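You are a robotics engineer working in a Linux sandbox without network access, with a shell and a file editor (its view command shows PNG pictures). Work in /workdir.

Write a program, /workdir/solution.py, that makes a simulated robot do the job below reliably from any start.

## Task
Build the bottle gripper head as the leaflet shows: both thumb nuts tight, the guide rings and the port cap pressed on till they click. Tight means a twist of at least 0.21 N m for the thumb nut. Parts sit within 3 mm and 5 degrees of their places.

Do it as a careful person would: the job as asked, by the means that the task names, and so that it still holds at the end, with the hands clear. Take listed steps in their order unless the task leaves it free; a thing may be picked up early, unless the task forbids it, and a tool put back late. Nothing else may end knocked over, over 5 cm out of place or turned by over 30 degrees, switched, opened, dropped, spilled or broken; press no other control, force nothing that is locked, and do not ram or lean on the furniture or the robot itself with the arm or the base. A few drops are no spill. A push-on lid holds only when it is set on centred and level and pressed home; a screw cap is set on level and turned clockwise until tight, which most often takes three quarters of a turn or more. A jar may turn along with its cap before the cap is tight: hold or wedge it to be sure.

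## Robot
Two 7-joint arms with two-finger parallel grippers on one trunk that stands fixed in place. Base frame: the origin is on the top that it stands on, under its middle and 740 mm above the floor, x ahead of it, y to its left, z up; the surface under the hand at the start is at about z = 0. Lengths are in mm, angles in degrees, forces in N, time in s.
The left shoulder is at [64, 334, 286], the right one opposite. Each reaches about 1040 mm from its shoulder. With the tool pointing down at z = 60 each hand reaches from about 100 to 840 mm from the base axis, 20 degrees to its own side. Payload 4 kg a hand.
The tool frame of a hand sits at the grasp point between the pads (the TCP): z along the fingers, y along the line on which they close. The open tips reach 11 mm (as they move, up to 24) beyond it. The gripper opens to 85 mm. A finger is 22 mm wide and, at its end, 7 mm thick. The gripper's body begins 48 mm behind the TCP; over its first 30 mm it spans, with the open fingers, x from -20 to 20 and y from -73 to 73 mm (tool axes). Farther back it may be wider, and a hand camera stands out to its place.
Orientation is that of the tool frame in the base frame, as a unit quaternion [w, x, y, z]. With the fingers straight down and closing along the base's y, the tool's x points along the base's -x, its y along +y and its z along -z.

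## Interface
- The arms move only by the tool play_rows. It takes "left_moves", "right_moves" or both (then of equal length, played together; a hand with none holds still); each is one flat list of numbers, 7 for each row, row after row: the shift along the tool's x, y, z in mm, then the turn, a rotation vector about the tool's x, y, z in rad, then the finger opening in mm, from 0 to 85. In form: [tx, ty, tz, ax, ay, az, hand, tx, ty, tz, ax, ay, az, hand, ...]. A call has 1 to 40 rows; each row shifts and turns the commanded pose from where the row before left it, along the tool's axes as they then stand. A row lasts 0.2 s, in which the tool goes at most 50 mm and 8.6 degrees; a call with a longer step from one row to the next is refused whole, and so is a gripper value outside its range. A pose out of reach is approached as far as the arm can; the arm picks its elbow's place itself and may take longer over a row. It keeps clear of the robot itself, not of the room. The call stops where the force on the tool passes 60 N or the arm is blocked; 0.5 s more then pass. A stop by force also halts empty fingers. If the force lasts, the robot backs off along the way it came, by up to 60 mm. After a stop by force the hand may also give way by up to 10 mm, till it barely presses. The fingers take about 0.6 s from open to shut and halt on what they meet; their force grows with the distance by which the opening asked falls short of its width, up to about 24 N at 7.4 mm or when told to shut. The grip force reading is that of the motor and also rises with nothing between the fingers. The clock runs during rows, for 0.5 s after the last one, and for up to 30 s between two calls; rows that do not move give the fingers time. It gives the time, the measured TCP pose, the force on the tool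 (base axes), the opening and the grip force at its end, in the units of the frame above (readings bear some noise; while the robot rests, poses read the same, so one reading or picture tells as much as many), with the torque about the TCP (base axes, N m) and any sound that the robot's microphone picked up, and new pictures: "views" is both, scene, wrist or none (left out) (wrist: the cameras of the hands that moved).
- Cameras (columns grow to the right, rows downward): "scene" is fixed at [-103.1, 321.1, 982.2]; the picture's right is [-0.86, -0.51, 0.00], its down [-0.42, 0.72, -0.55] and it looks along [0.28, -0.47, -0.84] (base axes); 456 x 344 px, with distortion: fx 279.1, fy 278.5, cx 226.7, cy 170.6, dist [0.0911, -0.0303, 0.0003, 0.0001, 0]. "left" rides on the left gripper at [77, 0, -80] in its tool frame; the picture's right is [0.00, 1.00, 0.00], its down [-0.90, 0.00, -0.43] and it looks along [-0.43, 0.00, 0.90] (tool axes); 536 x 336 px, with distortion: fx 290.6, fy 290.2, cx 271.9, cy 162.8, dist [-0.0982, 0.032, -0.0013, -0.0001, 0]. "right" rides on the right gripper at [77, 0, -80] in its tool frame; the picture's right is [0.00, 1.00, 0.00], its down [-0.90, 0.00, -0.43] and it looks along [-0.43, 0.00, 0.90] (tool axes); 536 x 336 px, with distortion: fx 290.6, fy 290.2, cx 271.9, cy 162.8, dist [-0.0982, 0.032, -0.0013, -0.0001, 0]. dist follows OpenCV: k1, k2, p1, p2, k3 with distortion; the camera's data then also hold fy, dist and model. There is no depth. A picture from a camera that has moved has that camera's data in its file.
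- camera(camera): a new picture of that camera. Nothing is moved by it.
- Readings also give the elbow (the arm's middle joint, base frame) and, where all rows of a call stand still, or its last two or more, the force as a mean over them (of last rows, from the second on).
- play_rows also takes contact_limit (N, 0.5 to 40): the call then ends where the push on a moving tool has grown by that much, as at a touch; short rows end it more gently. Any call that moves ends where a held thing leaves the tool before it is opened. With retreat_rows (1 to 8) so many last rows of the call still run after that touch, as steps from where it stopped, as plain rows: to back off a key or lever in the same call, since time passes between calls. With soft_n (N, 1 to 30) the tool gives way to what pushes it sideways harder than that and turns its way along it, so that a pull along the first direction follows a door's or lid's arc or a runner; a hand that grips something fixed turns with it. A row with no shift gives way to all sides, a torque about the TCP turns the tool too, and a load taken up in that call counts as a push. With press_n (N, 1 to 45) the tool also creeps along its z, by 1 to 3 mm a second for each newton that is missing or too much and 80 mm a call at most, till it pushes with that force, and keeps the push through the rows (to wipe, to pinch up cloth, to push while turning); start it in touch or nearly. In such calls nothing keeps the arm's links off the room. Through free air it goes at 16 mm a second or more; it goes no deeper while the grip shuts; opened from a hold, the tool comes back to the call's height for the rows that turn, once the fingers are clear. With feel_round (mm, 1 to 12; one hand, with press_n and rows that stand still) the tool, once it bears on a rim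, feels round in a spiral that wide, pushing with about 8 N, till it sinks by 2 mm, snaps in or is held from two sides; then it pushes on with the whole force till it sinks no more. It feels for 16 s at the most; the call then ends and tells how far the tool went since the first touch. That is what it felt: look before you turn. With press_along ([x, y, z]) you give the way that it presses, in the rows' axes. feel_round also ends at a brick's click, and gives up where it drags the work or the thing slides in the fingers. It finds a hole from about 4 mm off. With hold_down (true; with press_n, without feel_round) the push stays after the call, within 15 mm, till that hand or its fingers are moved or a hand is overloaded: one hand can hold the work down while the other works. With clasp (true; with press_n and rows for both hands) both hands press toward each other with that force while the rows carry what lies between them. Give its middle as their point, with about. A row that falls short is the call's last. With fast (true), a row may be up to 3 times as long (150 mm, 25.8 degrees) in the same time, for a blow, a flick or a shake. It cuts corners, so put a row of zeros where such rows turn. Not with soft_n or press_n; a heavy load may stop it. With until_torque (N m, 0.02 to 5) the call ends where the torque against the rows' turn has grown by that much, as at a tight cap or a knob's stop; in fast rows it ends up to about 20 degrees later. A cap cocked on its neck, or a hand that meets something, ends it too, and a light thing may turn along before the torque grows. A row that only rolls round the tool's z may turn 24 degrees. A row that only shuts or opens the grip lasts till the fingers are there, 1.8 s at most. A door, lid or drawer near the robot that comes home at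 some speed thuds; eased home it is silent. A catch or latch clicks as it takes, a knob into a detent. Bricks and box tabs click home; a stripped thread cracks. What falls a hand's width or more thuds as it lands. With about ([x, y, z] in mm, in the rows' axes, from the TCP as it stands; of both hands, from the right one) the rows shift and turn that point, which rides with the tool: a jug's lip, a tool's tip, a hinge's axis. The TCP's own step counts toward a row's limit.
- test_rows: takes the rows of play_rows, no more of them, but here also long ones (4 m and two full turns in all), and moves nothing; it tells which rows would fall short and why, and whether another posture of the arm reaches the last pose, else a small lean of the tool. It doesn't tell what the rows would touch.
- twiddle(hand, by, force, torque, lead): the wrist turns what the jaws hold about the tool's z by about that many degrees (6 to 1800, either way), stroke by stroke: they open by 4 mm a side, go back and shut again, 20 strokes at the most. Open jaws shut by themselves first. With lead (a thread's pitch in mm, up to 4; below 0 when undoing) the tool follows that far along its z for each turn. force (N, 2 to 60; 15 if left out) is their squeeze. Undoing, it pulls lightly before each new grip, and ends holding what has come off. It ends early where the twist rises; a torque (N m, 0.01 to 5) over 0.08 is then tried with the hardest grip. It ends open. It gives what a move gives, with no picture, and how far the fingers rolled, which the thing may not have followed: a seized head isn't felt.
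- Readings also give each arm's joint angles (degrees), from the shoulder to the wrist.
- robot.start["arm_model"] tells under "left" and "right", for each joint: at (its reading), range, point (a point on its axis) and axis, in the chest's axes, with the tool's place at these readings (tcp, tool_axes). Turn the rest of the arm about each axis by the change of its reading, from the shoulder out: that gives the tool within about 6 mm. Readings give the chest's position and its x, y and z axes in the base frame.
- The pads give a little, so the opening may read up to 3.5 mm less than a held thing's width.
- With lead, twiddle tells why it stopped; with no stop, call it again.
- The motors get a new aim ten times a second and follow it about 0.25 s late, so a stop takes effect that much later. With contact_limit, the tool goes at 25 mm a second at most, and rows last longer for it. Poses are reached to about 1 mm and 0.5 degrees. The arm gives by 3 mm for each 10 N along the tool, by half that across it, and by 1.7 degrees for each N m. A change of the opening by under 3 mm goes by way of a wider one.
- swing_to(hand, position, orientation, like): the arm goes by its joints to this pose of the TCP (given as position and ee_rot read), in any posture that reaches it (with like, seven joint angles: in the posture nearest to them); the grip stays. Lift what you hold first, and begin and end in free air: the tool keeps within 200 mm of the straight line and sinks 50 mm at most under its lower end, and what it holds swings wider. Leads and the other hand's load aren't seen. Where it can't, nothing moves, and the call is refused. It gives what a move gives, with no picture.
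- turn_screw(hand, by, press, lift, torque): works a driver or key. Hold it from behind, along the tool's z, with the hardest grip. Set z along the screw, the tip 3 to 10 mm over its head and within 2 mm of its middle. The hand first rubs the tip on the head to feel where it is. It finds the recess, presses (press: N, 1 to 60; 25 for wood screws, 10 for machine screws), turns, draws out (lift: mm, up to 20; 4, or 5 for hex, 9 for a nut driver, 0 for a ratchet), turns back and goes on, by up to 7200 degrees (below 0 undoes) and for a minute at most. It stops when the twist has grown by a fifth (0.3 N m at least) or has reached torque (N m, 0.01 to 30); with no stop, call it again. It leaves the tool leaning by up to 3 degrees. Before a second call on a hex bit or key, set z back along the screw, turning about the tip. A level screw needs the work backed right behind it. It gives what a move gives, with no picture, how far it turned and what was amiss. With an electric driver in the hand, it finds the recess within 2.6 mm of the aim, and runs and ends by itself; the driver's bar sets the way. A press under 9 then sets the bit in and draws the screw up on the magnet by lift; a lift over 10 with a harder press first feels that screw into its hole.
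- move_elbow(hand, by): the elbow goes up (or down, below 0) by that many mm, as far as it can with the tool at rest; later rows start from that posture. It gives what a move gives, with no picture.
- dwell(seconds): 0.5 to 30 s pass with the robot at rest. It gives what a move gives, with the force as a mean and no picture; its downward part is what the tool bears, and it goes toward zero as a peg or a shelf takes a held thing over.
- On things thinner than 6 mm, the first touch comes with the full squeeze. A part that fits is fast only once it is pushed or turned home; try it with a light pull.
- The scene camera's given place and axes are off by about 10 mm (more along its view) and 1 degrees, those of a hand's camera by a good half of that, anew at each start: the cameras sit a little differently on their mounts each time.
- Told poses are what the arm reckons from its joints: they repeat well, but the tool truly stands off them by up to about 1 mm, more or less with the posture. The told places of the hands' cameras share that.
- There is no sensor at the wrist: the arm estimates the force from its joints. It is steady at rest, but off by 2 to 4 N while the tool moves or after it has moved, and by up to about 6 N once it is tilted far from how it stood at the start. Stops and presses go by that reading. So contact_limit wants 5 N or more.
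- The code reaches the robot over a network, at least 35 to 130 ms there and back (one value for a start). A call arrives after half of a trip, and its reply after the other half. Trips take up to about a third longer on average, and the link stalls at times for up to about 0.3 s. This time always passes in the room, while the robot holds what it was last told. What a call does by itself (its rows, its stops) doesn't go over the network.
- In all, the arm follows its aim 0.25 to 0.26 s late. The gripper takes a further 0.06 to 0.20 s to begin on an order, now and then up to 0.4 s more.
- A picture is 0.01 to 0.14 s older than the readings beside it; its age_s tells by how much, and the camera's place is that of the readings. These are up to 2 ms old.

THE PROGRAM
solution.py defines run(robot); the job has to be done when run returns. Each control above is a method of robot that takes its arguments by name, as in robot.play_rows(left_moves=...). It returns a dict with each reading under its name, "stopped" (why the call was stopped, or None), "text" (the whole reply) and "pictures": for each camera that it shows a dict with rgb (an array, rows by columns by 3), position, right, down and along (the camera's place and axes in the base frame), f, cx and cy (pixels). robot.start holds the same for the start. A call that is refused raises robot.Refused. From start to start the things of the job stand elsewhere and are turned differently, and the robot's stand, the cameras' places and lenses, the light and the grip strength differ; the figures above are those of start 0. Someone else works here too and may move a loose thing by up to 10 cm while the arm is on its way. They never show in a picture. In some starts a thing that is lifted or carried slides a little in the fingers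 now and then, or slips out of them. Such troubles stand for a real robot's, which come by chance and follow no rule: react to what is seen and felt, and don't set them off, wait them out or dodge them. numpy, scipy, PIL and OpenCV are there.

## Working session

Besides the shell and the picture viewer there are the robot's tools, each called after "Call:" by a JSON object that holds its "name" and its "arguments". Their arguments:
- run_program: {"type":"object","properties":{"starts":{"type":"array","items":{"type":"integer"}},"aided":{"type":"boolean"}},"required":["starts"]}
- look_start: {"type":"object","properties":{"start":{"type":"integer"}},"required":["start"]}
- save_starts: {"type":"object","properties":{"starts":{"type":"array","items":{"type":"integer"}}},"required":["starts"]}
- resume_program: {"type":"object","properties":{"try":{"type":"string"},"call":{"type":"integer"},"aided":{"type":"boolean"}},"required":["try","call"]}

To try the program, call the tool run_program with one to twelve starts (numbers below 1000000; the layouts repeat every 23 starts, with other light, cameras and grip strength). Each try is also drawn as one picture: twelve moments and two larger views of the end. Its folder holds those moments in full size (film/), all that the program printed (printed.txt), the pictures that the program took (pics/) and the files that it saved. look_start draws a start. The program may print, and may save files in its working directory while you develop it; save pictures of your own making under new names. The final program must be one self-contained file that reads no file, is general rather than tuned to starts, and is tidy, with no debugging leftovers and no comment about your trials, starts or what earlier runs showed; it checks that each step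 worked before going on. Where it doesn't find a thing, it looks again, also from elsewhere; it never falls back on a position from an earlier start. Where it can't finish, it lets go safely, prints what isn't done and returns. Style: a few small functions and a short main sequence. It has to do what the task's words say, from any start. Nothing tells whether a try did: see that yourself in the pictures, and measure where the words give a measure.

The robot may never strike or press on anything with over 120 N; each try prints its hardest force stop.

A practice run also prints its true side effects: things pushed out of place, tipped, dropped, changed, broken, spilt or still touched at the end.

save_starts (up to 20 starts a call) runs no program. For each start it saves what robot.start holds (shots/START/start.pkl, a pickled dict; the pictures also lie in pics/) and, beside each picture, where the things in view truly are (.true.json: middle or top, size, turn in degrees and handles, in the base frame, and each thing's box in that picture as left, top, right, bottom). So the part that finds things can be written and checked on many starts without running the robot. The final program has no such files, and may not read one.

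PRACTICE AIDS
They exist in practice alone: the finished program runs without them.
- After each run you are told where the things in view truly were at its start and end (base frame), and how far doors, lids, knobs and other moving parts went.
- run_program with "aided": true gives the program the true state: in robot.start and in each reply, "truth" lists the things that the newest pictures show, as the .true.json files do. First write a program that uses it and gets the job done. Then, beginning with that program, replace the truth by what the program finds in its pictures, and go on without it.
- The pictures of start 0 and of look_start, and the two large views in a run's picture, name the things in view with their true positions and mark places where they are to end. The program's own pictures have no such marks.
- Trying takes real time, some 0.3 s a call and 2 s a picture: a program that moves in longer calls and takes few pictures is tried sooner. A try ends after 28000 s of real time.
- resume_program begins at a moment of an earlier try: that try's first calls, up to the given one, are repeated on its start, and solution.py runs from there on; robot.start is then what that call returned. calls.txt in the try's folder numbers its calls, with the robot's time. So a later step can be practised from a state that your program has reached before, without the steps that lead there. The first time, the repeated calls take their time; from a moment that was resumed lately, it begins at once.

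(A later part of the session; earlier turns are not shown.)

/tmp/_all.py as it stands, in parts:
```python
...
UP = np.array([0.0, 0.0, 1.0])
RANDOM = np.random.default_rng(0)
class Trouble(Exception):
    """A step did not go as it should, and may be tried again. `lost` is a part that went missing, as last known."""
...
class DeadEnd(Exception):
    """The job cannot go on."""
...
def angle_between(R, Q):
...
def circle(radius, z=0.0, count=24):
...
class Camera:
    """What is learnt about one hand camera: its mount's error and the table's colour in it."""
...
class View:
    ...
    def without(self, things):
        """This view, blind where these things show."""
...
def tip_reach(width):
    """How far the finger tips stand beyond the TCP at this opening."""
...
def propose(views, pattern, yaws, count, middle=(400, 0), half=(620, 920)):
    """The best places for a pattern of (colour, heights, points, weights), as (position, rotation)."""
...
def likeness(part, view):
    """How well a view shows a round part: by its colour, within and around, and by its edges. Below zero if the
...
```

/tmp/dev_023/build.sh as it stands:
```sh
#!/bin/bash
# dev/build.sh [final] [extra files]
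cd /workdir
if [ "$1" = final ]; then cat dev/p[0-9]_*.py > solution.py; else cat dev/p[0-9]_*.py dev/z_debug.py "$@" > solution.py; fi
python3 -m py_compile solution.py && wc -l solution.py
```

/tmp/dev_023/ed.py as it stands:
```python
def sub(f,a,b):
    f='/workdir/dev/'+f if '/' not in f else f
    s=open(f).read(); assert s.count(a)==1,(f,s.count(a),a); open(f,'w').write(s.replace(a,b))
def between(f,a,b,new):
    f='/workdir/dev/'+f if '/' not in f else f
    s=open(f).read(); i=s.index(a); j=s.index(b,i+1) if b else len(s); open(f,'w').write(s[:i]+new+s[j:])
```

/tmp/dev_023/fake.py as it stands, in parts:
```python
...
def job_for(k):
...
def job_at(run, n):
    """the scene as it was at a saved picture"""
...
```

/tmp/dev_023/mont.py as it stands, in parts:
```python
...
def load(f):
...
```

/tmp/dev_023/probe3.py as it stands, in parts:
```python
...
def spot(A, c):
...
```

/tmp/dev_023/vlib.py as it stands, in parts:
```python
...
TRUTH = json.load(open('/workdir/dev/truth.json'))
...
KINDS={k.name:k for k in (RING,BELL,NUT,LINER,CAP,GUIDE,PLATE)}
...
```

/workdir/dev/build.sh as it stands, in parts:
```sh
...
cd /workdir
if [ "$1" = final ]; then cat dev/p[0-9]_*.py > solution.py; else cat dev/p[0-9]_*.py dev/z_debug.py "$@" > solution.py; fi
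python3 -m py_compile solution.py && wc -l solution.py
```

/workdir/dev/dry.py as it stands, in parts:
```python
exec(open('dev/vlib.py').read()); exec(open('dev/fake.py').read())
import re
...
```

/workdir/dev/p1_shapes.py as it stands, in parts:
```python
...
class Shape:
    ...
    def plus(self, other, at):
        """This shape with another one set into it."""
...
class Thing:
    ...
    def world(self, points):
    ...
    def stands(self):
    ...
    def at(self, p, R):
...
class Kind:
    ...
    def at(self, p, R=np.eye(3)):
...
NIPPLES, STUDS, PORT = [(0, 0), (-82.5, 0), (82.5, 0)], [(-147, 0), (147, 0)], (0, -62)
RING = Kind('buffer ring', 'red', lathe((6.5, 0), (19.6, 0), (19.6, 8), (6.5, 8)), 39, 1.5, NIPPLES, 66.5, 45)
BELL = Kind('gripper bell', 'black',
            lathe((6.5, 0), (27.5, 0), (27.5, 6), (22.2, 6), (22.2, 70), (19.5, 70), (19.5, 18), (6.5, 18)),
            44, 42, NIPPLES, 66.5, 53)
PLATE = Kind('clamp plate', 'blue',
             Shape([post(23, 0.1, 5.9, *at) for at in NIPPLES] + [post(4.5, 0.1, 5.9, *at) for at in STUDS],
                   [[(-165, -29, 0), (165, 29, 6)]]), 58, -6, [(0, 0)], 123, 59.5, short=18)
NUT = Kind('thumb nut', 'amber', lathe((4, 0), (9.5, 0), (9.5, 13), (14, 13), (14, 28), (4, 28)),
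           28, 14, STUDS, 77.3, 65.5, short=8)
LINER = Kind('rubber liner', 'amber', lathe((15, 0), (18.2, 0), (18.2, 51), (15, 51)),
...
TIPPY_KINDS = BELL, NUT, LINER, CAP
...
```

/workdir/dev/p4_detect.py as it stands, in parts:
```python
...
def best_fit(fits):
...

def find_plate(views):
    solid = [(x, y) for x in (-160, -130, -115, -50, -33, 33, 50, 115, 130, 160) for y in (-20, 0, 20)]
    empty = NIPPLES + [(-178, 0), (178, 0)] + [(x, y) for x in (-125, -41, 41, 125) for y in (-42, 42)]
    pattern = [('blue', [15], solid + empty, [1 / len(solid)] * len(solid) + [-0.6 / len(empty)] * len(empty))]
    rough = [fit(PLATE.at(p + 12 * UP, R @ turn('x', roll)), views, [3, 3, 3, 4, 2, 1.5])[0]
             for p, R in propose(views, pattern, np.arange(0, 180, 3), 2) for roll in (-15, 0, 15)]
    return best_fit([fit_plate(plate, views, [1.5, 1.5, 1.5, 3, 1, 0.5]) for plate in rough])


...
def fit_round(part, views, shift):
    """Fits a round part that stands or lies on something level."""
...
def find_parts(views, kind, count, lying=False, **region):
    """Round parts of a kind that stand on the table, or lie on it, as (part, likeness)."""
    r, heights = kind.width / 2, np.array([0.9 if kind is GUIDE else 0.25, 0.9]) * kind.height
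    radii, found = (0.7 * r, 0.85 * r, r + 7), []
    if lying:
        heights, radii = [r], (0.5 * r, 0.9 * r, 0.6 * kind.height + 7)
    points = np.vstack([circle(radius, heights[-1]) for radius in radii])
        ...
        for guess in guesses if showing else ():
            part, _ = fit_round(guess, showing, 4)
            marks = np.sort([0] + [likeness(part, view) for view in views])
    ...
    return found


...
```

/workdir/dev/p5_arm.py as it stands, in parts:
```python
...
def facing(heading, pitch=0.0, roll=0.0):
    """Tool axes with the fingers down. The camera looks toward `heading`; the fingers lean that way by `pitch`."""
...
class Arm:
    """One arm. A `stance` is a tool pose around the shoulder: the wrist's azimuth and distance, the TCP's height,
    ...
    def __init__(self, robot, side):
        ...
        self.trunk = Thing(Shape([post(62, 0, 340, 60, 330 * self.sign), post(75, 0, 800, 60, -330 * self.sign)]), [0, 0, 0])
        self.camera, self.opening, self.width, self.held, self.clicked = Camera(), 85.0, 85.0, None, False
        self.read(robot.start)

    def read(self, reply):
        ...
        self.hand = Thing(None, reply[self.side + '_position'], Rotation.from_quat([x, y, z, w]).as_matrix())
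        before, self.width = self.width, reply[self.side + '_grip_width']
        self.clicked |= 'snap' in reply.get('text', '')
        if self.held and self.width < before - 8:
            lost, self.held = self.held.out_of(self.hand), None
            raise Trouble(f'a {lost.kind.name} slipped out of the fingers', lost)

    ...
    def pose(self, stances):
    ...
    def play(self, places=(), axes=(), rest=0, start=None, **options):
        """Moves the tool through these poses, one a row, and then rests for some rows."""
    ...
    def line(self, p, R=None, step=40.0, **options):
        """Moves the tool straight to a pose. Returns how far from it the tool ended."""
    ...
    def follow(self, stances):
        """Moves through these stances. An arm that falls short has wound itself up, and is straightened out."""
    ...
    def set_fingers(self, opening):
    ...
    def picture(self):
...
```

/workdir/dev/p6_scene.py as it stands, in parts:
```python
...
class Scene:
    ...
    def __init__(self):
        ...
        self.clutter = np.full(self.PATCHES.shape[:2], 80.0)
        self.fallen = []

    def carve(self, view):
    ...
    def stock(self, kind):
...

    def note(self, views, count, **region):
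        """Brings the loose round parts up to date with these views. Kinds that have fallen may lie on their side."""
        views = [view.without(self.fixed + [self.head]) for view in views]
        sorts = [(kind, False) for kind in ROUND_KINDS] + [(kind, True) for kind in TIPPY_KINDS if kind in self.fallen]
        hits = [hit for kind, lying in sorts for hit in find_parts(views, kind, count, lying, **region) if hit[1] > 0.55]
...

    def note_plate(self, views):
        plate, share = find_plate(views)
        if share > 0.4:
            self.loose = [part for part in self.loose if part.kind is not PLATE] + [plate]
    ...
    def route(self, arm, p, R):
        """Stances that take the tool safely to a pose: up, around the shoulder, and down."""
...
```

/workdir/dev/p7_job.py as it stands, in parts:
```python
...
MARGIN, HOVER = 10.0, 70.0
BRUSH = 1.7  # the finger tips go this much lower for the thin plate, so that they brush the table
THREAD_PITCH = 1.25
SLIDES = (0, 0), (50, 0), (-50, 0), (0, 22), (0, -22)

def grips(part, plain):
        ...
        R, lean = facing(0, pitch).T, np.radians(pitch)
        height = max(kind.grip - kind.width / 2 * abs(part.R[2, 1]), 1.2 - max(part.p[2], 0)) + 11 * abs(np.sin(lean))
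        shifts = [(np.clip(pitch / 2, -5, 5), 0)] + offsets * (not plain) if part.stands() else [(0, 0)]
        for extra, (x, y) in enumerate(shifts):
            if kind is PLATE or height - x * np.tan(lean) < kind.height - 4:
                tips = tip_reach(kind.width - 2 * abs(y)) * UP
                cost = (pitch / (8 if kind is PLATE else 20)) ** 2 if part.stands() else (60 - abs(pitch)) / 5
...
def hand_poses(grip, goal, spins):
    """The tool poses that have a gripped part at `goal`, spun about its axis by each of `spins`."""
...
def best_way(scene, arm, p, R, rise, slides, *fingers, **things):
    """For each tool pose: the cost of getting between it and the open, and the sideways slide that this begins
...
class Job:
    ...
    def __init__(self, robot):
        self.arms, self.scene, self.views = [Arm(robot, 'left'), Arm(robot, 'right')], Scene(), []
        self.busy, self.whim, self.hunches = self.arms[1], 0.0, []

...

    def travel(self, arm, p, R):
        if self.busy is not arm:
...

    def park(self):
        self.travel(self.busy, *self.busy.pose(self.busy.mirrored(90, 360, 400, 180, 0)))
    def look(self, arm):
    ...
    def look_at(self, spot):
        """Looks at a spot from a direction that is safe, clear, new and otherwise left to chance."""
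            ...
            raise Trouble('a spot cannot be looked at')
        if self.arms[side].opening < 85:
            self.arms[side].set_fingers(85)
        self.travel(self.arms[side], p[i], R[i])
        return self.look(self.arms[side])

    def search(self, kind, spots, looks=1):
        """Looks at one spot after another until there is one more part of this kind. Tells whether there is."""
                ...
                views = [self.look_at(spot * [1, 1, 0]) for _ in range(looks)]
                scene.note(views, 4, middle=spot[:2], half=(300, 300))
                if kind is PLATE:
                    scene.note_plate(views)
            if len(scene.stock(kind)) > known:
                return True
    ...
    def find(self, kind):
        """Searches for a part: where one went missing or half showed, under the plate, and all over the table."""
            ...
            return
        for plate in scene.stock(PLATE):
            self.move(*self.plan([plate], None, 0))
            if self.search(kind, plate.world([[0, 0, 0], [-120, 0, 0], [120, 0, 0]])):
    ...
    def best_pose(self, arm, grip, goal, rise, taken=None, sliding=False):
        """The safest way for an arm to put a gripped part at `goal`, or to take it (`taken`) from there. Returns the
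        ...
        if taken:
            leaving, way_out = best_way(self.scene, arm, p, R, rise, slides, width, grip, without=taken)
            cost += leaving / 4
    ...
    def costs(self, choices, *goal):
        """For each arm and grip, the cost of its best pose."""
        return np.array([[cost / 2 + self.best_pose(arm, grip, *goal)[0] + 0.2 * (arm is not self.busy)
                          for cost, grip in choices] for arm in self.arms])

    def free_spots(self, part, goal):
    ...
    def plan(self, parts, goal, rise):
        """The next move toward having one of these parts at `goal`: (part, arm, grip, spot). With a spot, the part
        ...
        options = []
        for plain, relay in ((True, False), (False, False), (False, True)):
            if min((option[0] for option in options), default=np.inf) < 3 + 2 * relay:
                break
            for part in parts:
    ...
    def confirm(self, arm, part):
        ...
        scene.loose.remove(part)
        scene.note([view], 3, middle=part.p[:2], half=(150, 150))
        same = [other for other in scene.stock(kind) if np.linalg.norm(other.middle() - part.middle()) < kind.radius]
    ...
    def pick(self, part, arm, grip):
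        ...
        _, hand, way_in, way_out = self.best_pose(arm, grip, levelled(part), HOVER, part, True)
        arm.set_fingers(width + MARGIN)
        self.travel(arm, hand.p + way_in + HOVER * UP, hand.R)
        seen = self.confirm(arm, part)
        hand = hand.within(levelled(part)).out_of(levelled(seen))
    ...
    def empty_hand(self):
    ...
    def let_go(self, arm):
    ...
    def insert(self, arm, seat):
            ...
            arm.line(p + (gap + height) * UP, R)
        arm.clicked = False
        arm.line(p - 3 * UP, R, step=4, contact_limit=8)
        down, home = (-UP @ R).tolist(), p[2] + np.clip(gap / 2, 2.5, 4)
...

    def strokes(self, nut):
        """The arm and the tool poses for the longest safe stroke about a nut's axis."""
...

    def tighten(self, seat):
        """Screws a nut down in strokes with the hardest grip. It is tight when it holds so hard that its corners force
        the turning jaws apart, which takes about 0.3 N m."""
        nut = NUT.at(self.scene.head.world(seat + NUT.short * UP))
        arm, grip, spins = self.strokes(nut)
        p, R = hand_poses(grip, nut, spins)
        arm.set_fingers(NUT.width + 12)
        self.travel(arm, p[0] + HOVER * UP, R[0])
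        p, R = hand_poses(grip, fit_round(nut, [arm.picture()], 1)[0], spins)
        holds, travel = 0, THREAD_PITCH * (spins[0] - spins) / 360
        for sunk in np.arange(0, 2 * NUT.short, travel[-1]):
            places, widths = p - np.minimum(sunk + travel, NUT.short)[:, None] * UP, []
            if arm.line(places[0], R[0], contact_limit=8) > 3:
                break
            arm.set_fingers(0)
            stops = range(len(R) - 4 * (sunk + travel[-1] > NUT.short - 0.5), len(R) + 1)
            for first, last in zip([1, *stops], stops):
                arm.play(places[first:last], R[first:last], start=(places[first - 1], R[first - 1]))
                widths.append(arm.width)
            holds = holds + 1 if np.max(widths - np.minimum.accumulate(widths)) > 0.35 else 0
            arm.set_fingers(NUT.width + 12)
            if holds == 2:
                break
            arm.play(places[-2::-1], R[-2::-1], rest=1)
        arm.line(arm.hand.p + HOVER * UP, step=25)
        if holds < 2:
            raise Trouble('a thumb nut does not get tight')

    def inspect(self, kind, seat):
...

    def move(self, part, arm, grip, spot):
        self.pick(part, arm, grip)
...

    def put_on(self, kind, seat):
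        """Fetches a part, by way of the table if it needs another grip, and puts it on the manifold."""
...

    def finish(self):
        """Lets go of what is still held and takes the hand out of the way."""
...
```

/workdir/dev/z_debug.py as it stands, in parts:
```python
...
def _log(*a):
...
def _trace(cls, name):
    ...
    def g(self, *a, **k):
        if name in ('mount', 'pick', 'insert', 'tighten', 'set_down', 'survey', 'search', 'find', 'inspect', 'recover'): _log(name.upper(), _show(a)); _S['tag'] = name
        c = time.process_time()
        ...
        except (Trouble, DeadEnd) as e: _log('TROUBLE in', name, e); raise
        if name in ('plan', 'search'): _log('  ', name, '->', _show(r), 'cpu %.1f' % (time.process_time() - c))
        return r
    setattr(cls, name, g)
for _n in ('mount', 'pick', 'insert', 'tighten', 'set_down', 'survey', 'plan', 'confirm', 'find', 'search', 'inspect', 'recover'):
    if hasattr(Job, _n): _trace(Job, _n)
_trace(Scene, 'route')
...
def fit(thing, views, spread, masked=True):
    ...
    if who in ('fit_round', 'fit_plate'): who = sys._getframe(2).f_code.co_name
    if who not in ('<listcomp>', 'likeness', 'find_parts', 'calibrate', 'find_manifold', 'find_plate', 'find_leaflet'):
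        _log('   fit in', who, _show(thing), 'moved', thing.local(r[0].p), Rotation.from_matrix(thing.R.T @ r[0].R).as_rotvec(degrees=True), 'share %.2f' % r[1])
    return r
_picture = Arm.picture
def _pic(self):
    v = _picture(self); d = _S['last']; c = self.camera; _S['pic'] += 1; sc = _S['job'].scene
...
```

```bash
cd /workdir; cp -r dev /tmp/dev_backup_$(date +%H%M); cat > /tmp/e1.py <<'EOF'
exec(open('/workdir/dev/ed.py').read())
# nut seat
sub('p1_shapes.py', "28, 14, STUDS, 77.3, 65.5, short=8)", "28, 14, STUDS, 77.3, 73.5)")
sub('p7_job.py', "THREAD_PITCH = 1.25\n", "THREAD_PITCH, THREAD_LENGTH = 1.25, 8.0\n")
# slip
sub('p5_arm.py', """        before, self.width = self.width, reply[self.side + '_grip_width']
        self.clicked |= 'snap' in reply.get('text', '')
        if self.held and self.width < before - 8:
""", """        self.width = reply[self.side + '_grip_width']
        self.clicked |= 'snap' in reply.get('text', '')
        if not self.held:
            self.first_width = self.width
        elif self.width < self.first_width - 8:
""")
sub('p5_arm.py', "self.camera, self.opening, self.width, self.held, self.clicked = Camera(), 85.0, 85.0, None, False",
    "self.camera, self.opening, self.held, self.clicked = Camera(), 85.0, None, False")
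# scene
sub('p6_scene.py', "        self.fallen = []\n", "")
sub('p6_scene.py', '''    def note(self, views, count, **region):
        """Brings the loose round parts up to date with these views. Kinds that have fallen may lie on their side."""''',
'''    def note(self, views, count, fallen=None, **region):
        """Brings the loose round parts up to date with these views. Those of the kind `fallen` may lie on their side."""''')
sub('p6_scene.py', "[(kind, True) for kind in TIPPY_KINDS if kind in self.fallen]", "[(fallen, True)] * (fallen in TIPPY_KINDS)")
sub('p6_scene.py', '''    def note_plate(self, views):
        plate, share = find_plate(views)
''', '''    def note_plate(self, views, heights=(12,)):
        plate, share = best_fit([find_plate(views, z) for z in heights])
''')
sub('p4_detect.py', "def find_plate(views):", "def find_plate(views, z):")
sub('p4_detect.py', "('blue', [15], solid", "('blue', [z + 3], solid")
sub('p4_detect.py', "PLATE.at(p + 12 * UP,", "PLATE.at(p + z * UP,")
# grips
sub('p7_job.py', """        height = max(kind.grip - kind.width / 2 * abs(part.R[2, 1]), 1.2 - max(part.p[2], 0)) + 11 * abs(np.sin(lean))
""", """        lowest = max(kind.grip - kind.width / 2 * abs(part.R[2, 1]), 1.2 - max(part.p[2], 0))
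""")
sub('p7_job.py', """        for extra, (x, y) in enumerate(shifts):
""", """        for extra, (x, y) in enumerate(shifts):
            height = (2 if y else lowest) + 11 * abs(np.sin(lean))
""")
sub('p7_job.py', "self.busy, self.whim, self.hunches = self.arms[1], 0.0, []", "self.busy, self.whim, self.missing, self.hunches = self.arms[1], 0.0, None, []")
between('p7_job.py', "    def travel(self", "    def park(", '''    def travel(self, arm, p, R, opening=None):
        """Takes an arm to a pose. Fingers that are to change their opening travel at the narrower one."""
        if self.busy is not arm:
            self.park()
            self.busy = arm
        if opening and opening < arm.opening:
            arm.set_fingers(opening)
        arm.follow(self.scene.route(arm, p, R))
        if opening and opening > arm.opening:
            arm.set_fingers(opening)

''')
sub('p7_job.py', """        if self.arms[side].opening < 85:
            self.arms[side].set_fingers(85)
        self.travel(self.arms[side], p[i], R[i])
""", """        self.travel(self.arms[side], p[i], R[i], 85)
""")
sub('p7_job.py', """                scene.note(views, 4, middle=spot[:2], half=(300, 300))
                if kind is PLATE:
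                    scene.note_plate(views)
""", """                scene.note(views, 4, kind, middle=spot[:2], half=(300, 300))
                if kind is PLATE:
                    scene.note_plate(views, (5, 25, 50))
""")
sub('p7_job.py', """        for plate in scene.stock(PLATE):
            self.move""", """        for plate in scene.stock(PLATE) * (kind is RING):
            self.hunches.append(plate.p)
            self.move""")
sub('p7_job.py', "best_way(self.scene, arm, p, R, rise, slides, width, grip, without=taken)", "best_way(self.scene, arm, p + 2 * UP, R, rise, slides, width, grip, without=taken)")
sub('p7_job.py', """        for plain, relay in ((True, False), (False, False), (False, True)):
            if min((option[0] for option in options), default=np.inf) < 3 + 2 * relay:
""", """        for plain, relay, good_enough in ((True, False, 0), (False, False, 3 - 2 * self.whim), (False, True, 5)):
            if min((option[0] for option in options), default=np.inf) < good_enough:
""")
sub('p7_job.py', """        return np.array([[cost / 2 + self.best_pose(arm, grip, *goal)[0] + 0.2 * (arm is not self.busy)
                          for cost, grip in choices] for arm in self.arms])
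""", """        return np.array([[cost / 2 + self.best_pose(arm, grip, *goal)[0] + 0.2 * (arm is not self.busy)
                          for cost, grip in choices] for arm in self.arms]) + self.whim * RANDOM.random(len(choices))
""")
sub('p7_job.py', "scene.note([view], 3, middle=part.p[:2], half=(150, 150))", "scene.note([view], 3, None if part.stands() else kind, middle=part.p[:2], half=(150, 150))")
sub('p7_job.py', """        arm.set_fingers(width + MARGIN)
        self.travel(arm, hand.p + way_in + HOVER * UP, hand.R)
""", """        self.travel(arm, hand.p + way_in + HOVER * UP, hand.R, width + MARGIN)
""")
between('p7_job.py', "        arm.clicked = False\n", "    def strokes(", '''        down, home, arm.clicked = (-UP @ R).tolist(), p[2] + np.clip(gap / 2, 2.5, 4), False
        arm.line(p - 12 * UP, R, step=4, contact_limit=8)
        if arm.hand.p[2] > home and not arm.clicked:
            arm.play(rest=3, press_n=10, press_along=down, feel_round=3)
            arm.line(arm.hand.p - (arm.hand.p[2] - p[2] + 12) * UP, step=4, contact_limit=8)
        if kind.clicks and not arm.clicked:
            arm.play(rest=8, press_n=25, press_along=down)
        if not (arm.clicked if kind.clicks else arm.hand.p[2] <= home):
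            arm.line(p + (gap + 55) * UP, R, step=20)
            raise Trouble(f'a {kind.name} did not go on')
        self.let_go(arm)

    def shows(self, kind, seat):
        """Whether a part shows over its seat, from where the hand is or else from other sides."""
        head = self.scene.head
        for side in range(3):
            view = self.look_at(head.world(seat + kind.height * UP)) if side else self.look(self.busy)
            if presence(view, head, kind, seat) > 0.8:
                return True
        return False

    def rub_down(self, kind, top):
        """Feels with the finger tips for a point on a part's top, and rubs the part down if it is high there. Returns
        how much too high it is then."""
        opening, rise = 16 if kind is PLATE else kind.width - 18, kind.entry + kind.height + 25 - top[2]
        heading, pitch = np.mgrid[0:360:10, -21:22:7].reshape(2, -1)
        R = facing(heading, pitch)
        p = top - tip_reach(opening) * R[:, :, 2] + np.outer(11 * np.abs(np.sin(np.radians(pitch))), UP)
        costs = np.array([best_way(self.scene, arm, p, R, rise, SLIDES[:1], opening)[0] + (arm is not self.busy)
                          + angle_between(arm.hand.R, R) / 900 for arm in self.arms]) + (pitch / 10) ** 2
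        if np.isinf(costs.min()):
            raise Trouble(f'there is no room to press a {kind.name} down')
        side, i = np.unravel_index(costs.argmin(), costs.shape)
        arm, p, R = self.arms[side], p[i], R[i]
        self.travel(arm, p + rise * UP, R, opening)
        arm.line(p - 8 * UP, R, step=4, contact_limit=6)
        if arm.hand.p[2] - p[2] > 3 or kind.clicks and arm.hand.p[2] - p[2] > -3:
            beats = np.linspace(0, 2 * np.pi, 40)
            wiggle = (0 if kind.clicks else 2.5) * np.c_[np.sin(4 * beats), np.sin(5 * beats), 0 * beats]
            arm.play(arm.hand.p + wiggle, [R] * 40, press_n=25 if kind.clicks else 8, press_along=(-UP @ R).tolist())
        high = arm.hand.p[2] - p[2]
        arm.line(p + rise * UP, R, step=25)
        return high

    def press_home(self, kind, seat):
        """Whether a part is felt at its seat; the plate is felt at both ends."""
        tops = self.scene.head.world([seat + [x, y, kind.height] for x, y in (STUDS if kind is PLATE else [(0, 0)])])
        highs = [self.rub_down(kind, top) for top in tops]
        if max(highs) > 3:
            raise Trouble(f'a {kind.name} sits too high')
        return min(highs) > -3

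''')
between('p7_job.py', "    def tighten(", "    def move(", '''    def tighten(self, seat):
        """Screws a nut down in strokes with the hardest grip. It is tight when it holds so hard that its corners force
        the turning jaws apart, which takes about 0.3 N m."""
        nut = self.seat(NUT, seat)
        arm, grip, spins = self.strokes(nut)
        p, R = hand_poses(grip, nut, spins)
        self.travel(arm, p[0] + HOVER * UP, R[0], NUT.width + 12)
        p, R = hand_poses(grip, fit_round(nut, [arm.picture()], 1)[0], spins)
        holds, travel = 0, THREAD_PITCH * (spins[0] - spins) / 360
        for sunk in np.arange(0, 2 * THREAD_LENGTH, travel[-1]):
            places, widths = p - np.minimum(sunk + travel, THREAD_LENGTH)[:, None] * UP, []
            if arm.line(places[0], R[0], contact_limit=8) > 3:
                break
            arm.set_fingers(0)
            stops = range(len(R) - 4 * (sunk + travel[-1] > THREAD_LENGTH - 0.5), len(R) + 1)
            for first, last in zip([1, *stops], stops):
                arm.play(places[first:last], R[first:last], start=(places[first - 1], R[first - 1]))
                widths.append(arm.width)
            holds = holds + 1 if np.max(widths - np.minimum.accumulate(widths)) > 0.35 else 0
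            arm.set_fingers(NUT.width + 12)
            if holds == 2:
                break
            arm.play(places[::-1], R[::-1], rest=1)
        arm.line(arm.hand.p + HOVER * UP, step=25)
        if holds < 2:
            raise Trouble('a thumb nut does not get tight')

''')
between('p7_job.py', "    def put_on(", "    def finish(", '''    def fetch(self, kind, seat):
        """Takes a part in hand as its seat needs it, by way of the table if the grip has to be changed."""
        if self.missing:
            lost, self.missing = self.missing, None
            self.hunches.append(lost.p)
            self.search(lost.kind, 2 * [lost.p], looks=2)
        for _ in range(4):
            if not self.scene.stock(kind):
                self.find(kind)
            self.move(*self.plan(self.scene.stock(kind), self.seat(kind, seat), kind.entry - seat[2] - kind.short + 55))
            if self.busy.held:
                return
        raise Trouble(f'no grip on a {kind.name} suits its place')

    def put_on(self, kind, seat):
        """Puts a part on the manifold and checks it there. After a mishap it may be there already."""
        self.empty_hand()
        if self.whim and self.shows(kind, seat) and self.press_home(kind, seat):
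            self.missing = None
            return
        self.fetch(kind, seat)
        self.insert(self.busy, seat)
        if not (self.press_home if kind is PLATE else self.shows)(kind, seat):
            raise Trouble(f'a {kind.name} is not where it was put', self.seat(kind, seat))

    def persist(self, attempts, step, *arguments):
        """Tries a step until it works, with choices that are more and more left to chance."""
        for attempt in range(attempts):
            self.whim = 0.5 * attempt
            try:
                return step(*arguments)
            except Trouble as trouble:
                print(f'Trouble: {trouble}.')
                self.missing = trouble.lost or self.missing
        raise DeadEnd('the step was tried in vain')

    def mount(self, kind, seat):
        self.persist(10, self.put_on, kind, seat)
        if kind is NUT:
            self.persist(3, self.tighten, seat)
            seat = seat - THREAD_LENGTH * UP
        self.scene.head.shape = self.scene.head.shape.plus(kind.shape, seat)

''')
sub('z_debug.py', "'find', 'inspect', 'recover'): _log", "'find', 'shows', 'rub_down'): _log")
sub('z_debug.py', "if name in ('plan', 'search'):", "if name in ('plan', 'search', 'shows', 'rub_down'):")
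sub('z_debug.py', "'search', 'inspect', 'recover'):\n", "'search', 'shows', 'rub_down'):\n")
sub('z_debug.py', "'find_plate', 'find_leaflet'):", "'find_plate', 'find_leaflet', 'presence'):")
sub('z_debug.py', "_picture = Arm.picture\n", """_presence = presence
def presence(*a):
    r = _presence(*a); _log('   presence %.2f' % r); return r
_picture = Arm.picture
""")
EOF
python3 /tmp/e1.py && dev/build.sh; python3 - <<'EOF'
import json
T=json.load(open('/workdir/dev/truth.json'))
print([(k,[ (round(o['centre'][2]),o.get('tilt')) for o in v if o['name']=='clamp plate']) for k,v in T.items()])
EOF
```

```text
1366 solution.py
[('0', [(15, 13)]), ('1', [(17, 0)]), ('2', [(11, 3)]), ('3', [(17, 0)]), ('4', [(15, 11)]), ('5', [(17, 0)]), ('6', [(16, 19)]), ('7', [(15, 4)]), ('8', [(17, 0)]), ('9', [(17, 0)]), ('10', [(17, 0)]), ('11', [(12, 19)]), ('12', [(12, 15)]), ('13', [(12, 3)]), ('14', [(15, 13)]), ('15', [(16, 12)]), ('16', [(17, 0)]), ('17', [(17, 0)]), ('18', [(17, 0)]), ('19', [(17, 0)]), ('20', [(14, 13)]), ('21', [(17, 0)]), ('22', [(17, 0)])]
```

```bash
cd /workdir; cat > /tmp/t8.py <<'EOF'
exec(open('dev/vlib.py').read()); exec(open('dev/fake.py').read())
for n in (63,73):
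    job,v=job_at('029_start8',n); sc=job.scene
    tb=[o['centre'] for o in v.d['truth'] if o['name']=='gripper bell']
    vv=v.without(sc.fixed+[sc.head])
    print(n,tb)
    kind=BELL
    r, heights = kind.width / 2, np.array([0.25, 0.9]) * kind.height
    points = np.vstack([circle(radius, heights[-1]) for radius in (0.7 * r, 0.85 * r, r + 7)])
    for p,_ in propose([vv],[(kind.colour, heights, points, np.repeat([1, 1, -1.8], 24) / 48)],[0],4):
        out=[]
        for sp in (4,7,10):
            part,s=fit_round(kind.at(p),[vv],sp); p2,s2=fit_round(part,[vv],4)
            out.append((sp,part.p[:2].round(),round(s,2),round(likeness(part,vv),2),p2.p[:2].round(),round(likeness(p2,vv),2)))
        print(p,*out,sep='\n    ')
EOF
python3 /tmp/t8.py
```

```text
63 [[318.0, -35.0, 88.0], [-119.0, 11.0, 35.0]]
[-116.   28.    0.]
    (4, array([-112.,   25.]), np.float32(0.33), np.float64(0.25), array([-117.,   16.]), np.float64(0.52))
    (7, array([-118.,   14.]), np.float32(0.64), np.float64(0.57), array([-119.,   11.]), np.float64(0.71))
    (10, array([-119.,   11.]), np.float32(0.8), np.float64(0.71), array([-119.,   11.]), np.float64(0.7))
[-112.   24.    0.]
    (4, array([-116.,   16.]), np.float32(0.46), np.float64(0.5), array([-119.,   11.]), np.float64(0.71))
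    (7, array([-119.,   11.]), np.float32(0.81), np.float64(0.71), array([-119.,   11.]), np.float64(0.71))
    (10, array([-119.,   11.]), np.float32(0.82), np.float64(0.71), array([-119.,   11.]), np.float64(0.71))
73 [[318.0, -35.0, 88.0], [400.0, -35.0, 88.0], [-119.0, 11.0, 35.0]]
[-132.    4.    0.]
    (4, array([-128.,   10.]), np.float32(0.35), np.float64(0.34), array([-122.,   10.]), np.float64(0.55))
    (7, array([-119.,   11.]), np.float32(0.76), np.float64(0.65), array([-119.,   11.]), np.float64(0.66))
    (10, array([-119.,   11.]), np.float32(0.75), np.float64(0.67), array([-119.,   11.]), np.float64(0.64))
```

```bash
cd /workdir; cat > /tmp/e2.py <<'EOF'
exec(open('/workdir/dev/ed.py').read())
sub('p4_detect.py', "part, _ = fit_round(guess, showing, 4)", "part, _ = fit_round(guess, showing, max(kind.radius / 3, 4))")
EOF
python3 /tmp/e2.py; mkdir -p /tmp/oldscenes; cp /tmp/scene*.pkl /tmp/oldscenes/; rm /tmp/scene*.pkl
cat > /tmp/reg.py <<'EOF'
exec(open('dev/vlib.py').read()); exec(open('dev/fake.py').read())
def cmp(loose,k):
    T=[o for o in TRUTH[str(k)] if o['name'] in KINDS]
    miss=[o['name'] for o in T if not any(n==o['name'] and np.hypot(*(p[:2]-o['centre'][:2]))<8 for n,p,R in loose)]
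    extra=[(n,p[:2].round()) for n,p,R in loose if not any(n==o['name'] and np.hypot(*(p[:2]-o['centre'][:2]))<8 for o in T)]
    return miss,extra
for k in map(int,sys.argv[1:]):
    t=time.time(); job=job_for(k)
    old=f'/tmp/oldscenes/scene{k}.pkl'
    print(k,'%.0fs'%(time.time()-t),cmp([(t.kind.name,t.p,t.R) for t in job.scene.loose],k),'OLD',os.path.exists(old) and cmp(pickle.load(open(old,'rb'))['loose'],k),flush=True)
EOF
export OMP_NUM_THREADS=1 OPENBLAS_NUM_THREADS=1
(python3 /tmp/reg.py $(seq 0 11) > /tmp/r1.txt 2>&1 &  sleep 1; python3 /tmp/reg.py $(seq 12 22) > /tmp/r2.txt 2>&1; wait); cat /tmp/r1.txt /tmp/r2.txt
```

```text
0 24s ([], []) OLD ([], [])
1 26s ([], []) OLD ([], [])
2 26s ([], []) OLD ([], [])
3 25s ([], []) OLD ([], [])
4 27s ([], []) OLD ([], [])
5 25s ([], []) OLD ([], [])
6 24s ([], []) OLD ([], [])
7 26s (['rubber liner'], [('thumb nut', array([-97., -63.]))]) OLD (['rubber liner'], [])
8 24s (['gripper bell', 'buffer ring'], []) OLD (['gripper bell', 'buffer ring'], [])
9 26s ([], []) OLD ([], [])
10 27s ([], []) OLD ([], [])
11 26s ([], []) OLD ([], [])
12 26s ([], []) OLD ([], [])
13 26s ([], []) OLD ([], [])
14 26s ([], []) OLD ([], [])
15 25s ([], []) OLD ([], [])
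16 25s (['thumb nut'], []) OLD (['thumb nut'], [])
17 25s ([], []) OLD ([], [])
18 24s ([], []) OLD ([], [])
19 27s ([], []) OLD ([], [])
20 25s ([], []) OLD ([], [])
21 24s ([], []) OLD ([], [])
22 27s (['buffer ring'], []) OLD (['buffer ring'], [])
```

```bash
cd /workdir; grep -n "max(kind.radius / 3, 4)" dev/p4_detect.py; grep -c "def rub_down" dev/p7_job.py; dev/build.sh; export OMP_NUM_THREADS=1 OPENBLAS_NUM_THREADS=1; (timeout 500 python3 dev/dry.py 5 9 19 21 > /tmp/r1.txt 2>&1 &  sleep 1; timeout 500 python3 dev/dry.py 8 12 20 22 > /tmp/r2.txt 2>&1; wait); cat /tmp/r1.txt /tmp/r2.txt
```

```text
96:            part, _ = fit_round(guess, showing, max(kind.radius / 3, 4))
1
1366 solution.py
5 35s gri:l33(0,0) cla:r-7x(0,0) por:l45(1,2)
9 108s cla:l(0,1) gui:rw(2,0):r(0,0) por:r22x(1,1)
19 24s gri:l33(0,0) cla:l(0,1)
21 16s cla:l(0,1)
8 40s buf:r(0,0):r7(0,1) gri:l22xo(2,0) cla:r(0,1) rub:l-33(0,0)
12 31s cla:l(0,0):l(0,1) rub:r33(1,0)
20 23s cla:l(0,0):l(0,1)
22 46s buf:r(0,0):l7(1,1) cla:r(0,1) gui:r33(1,0)
```

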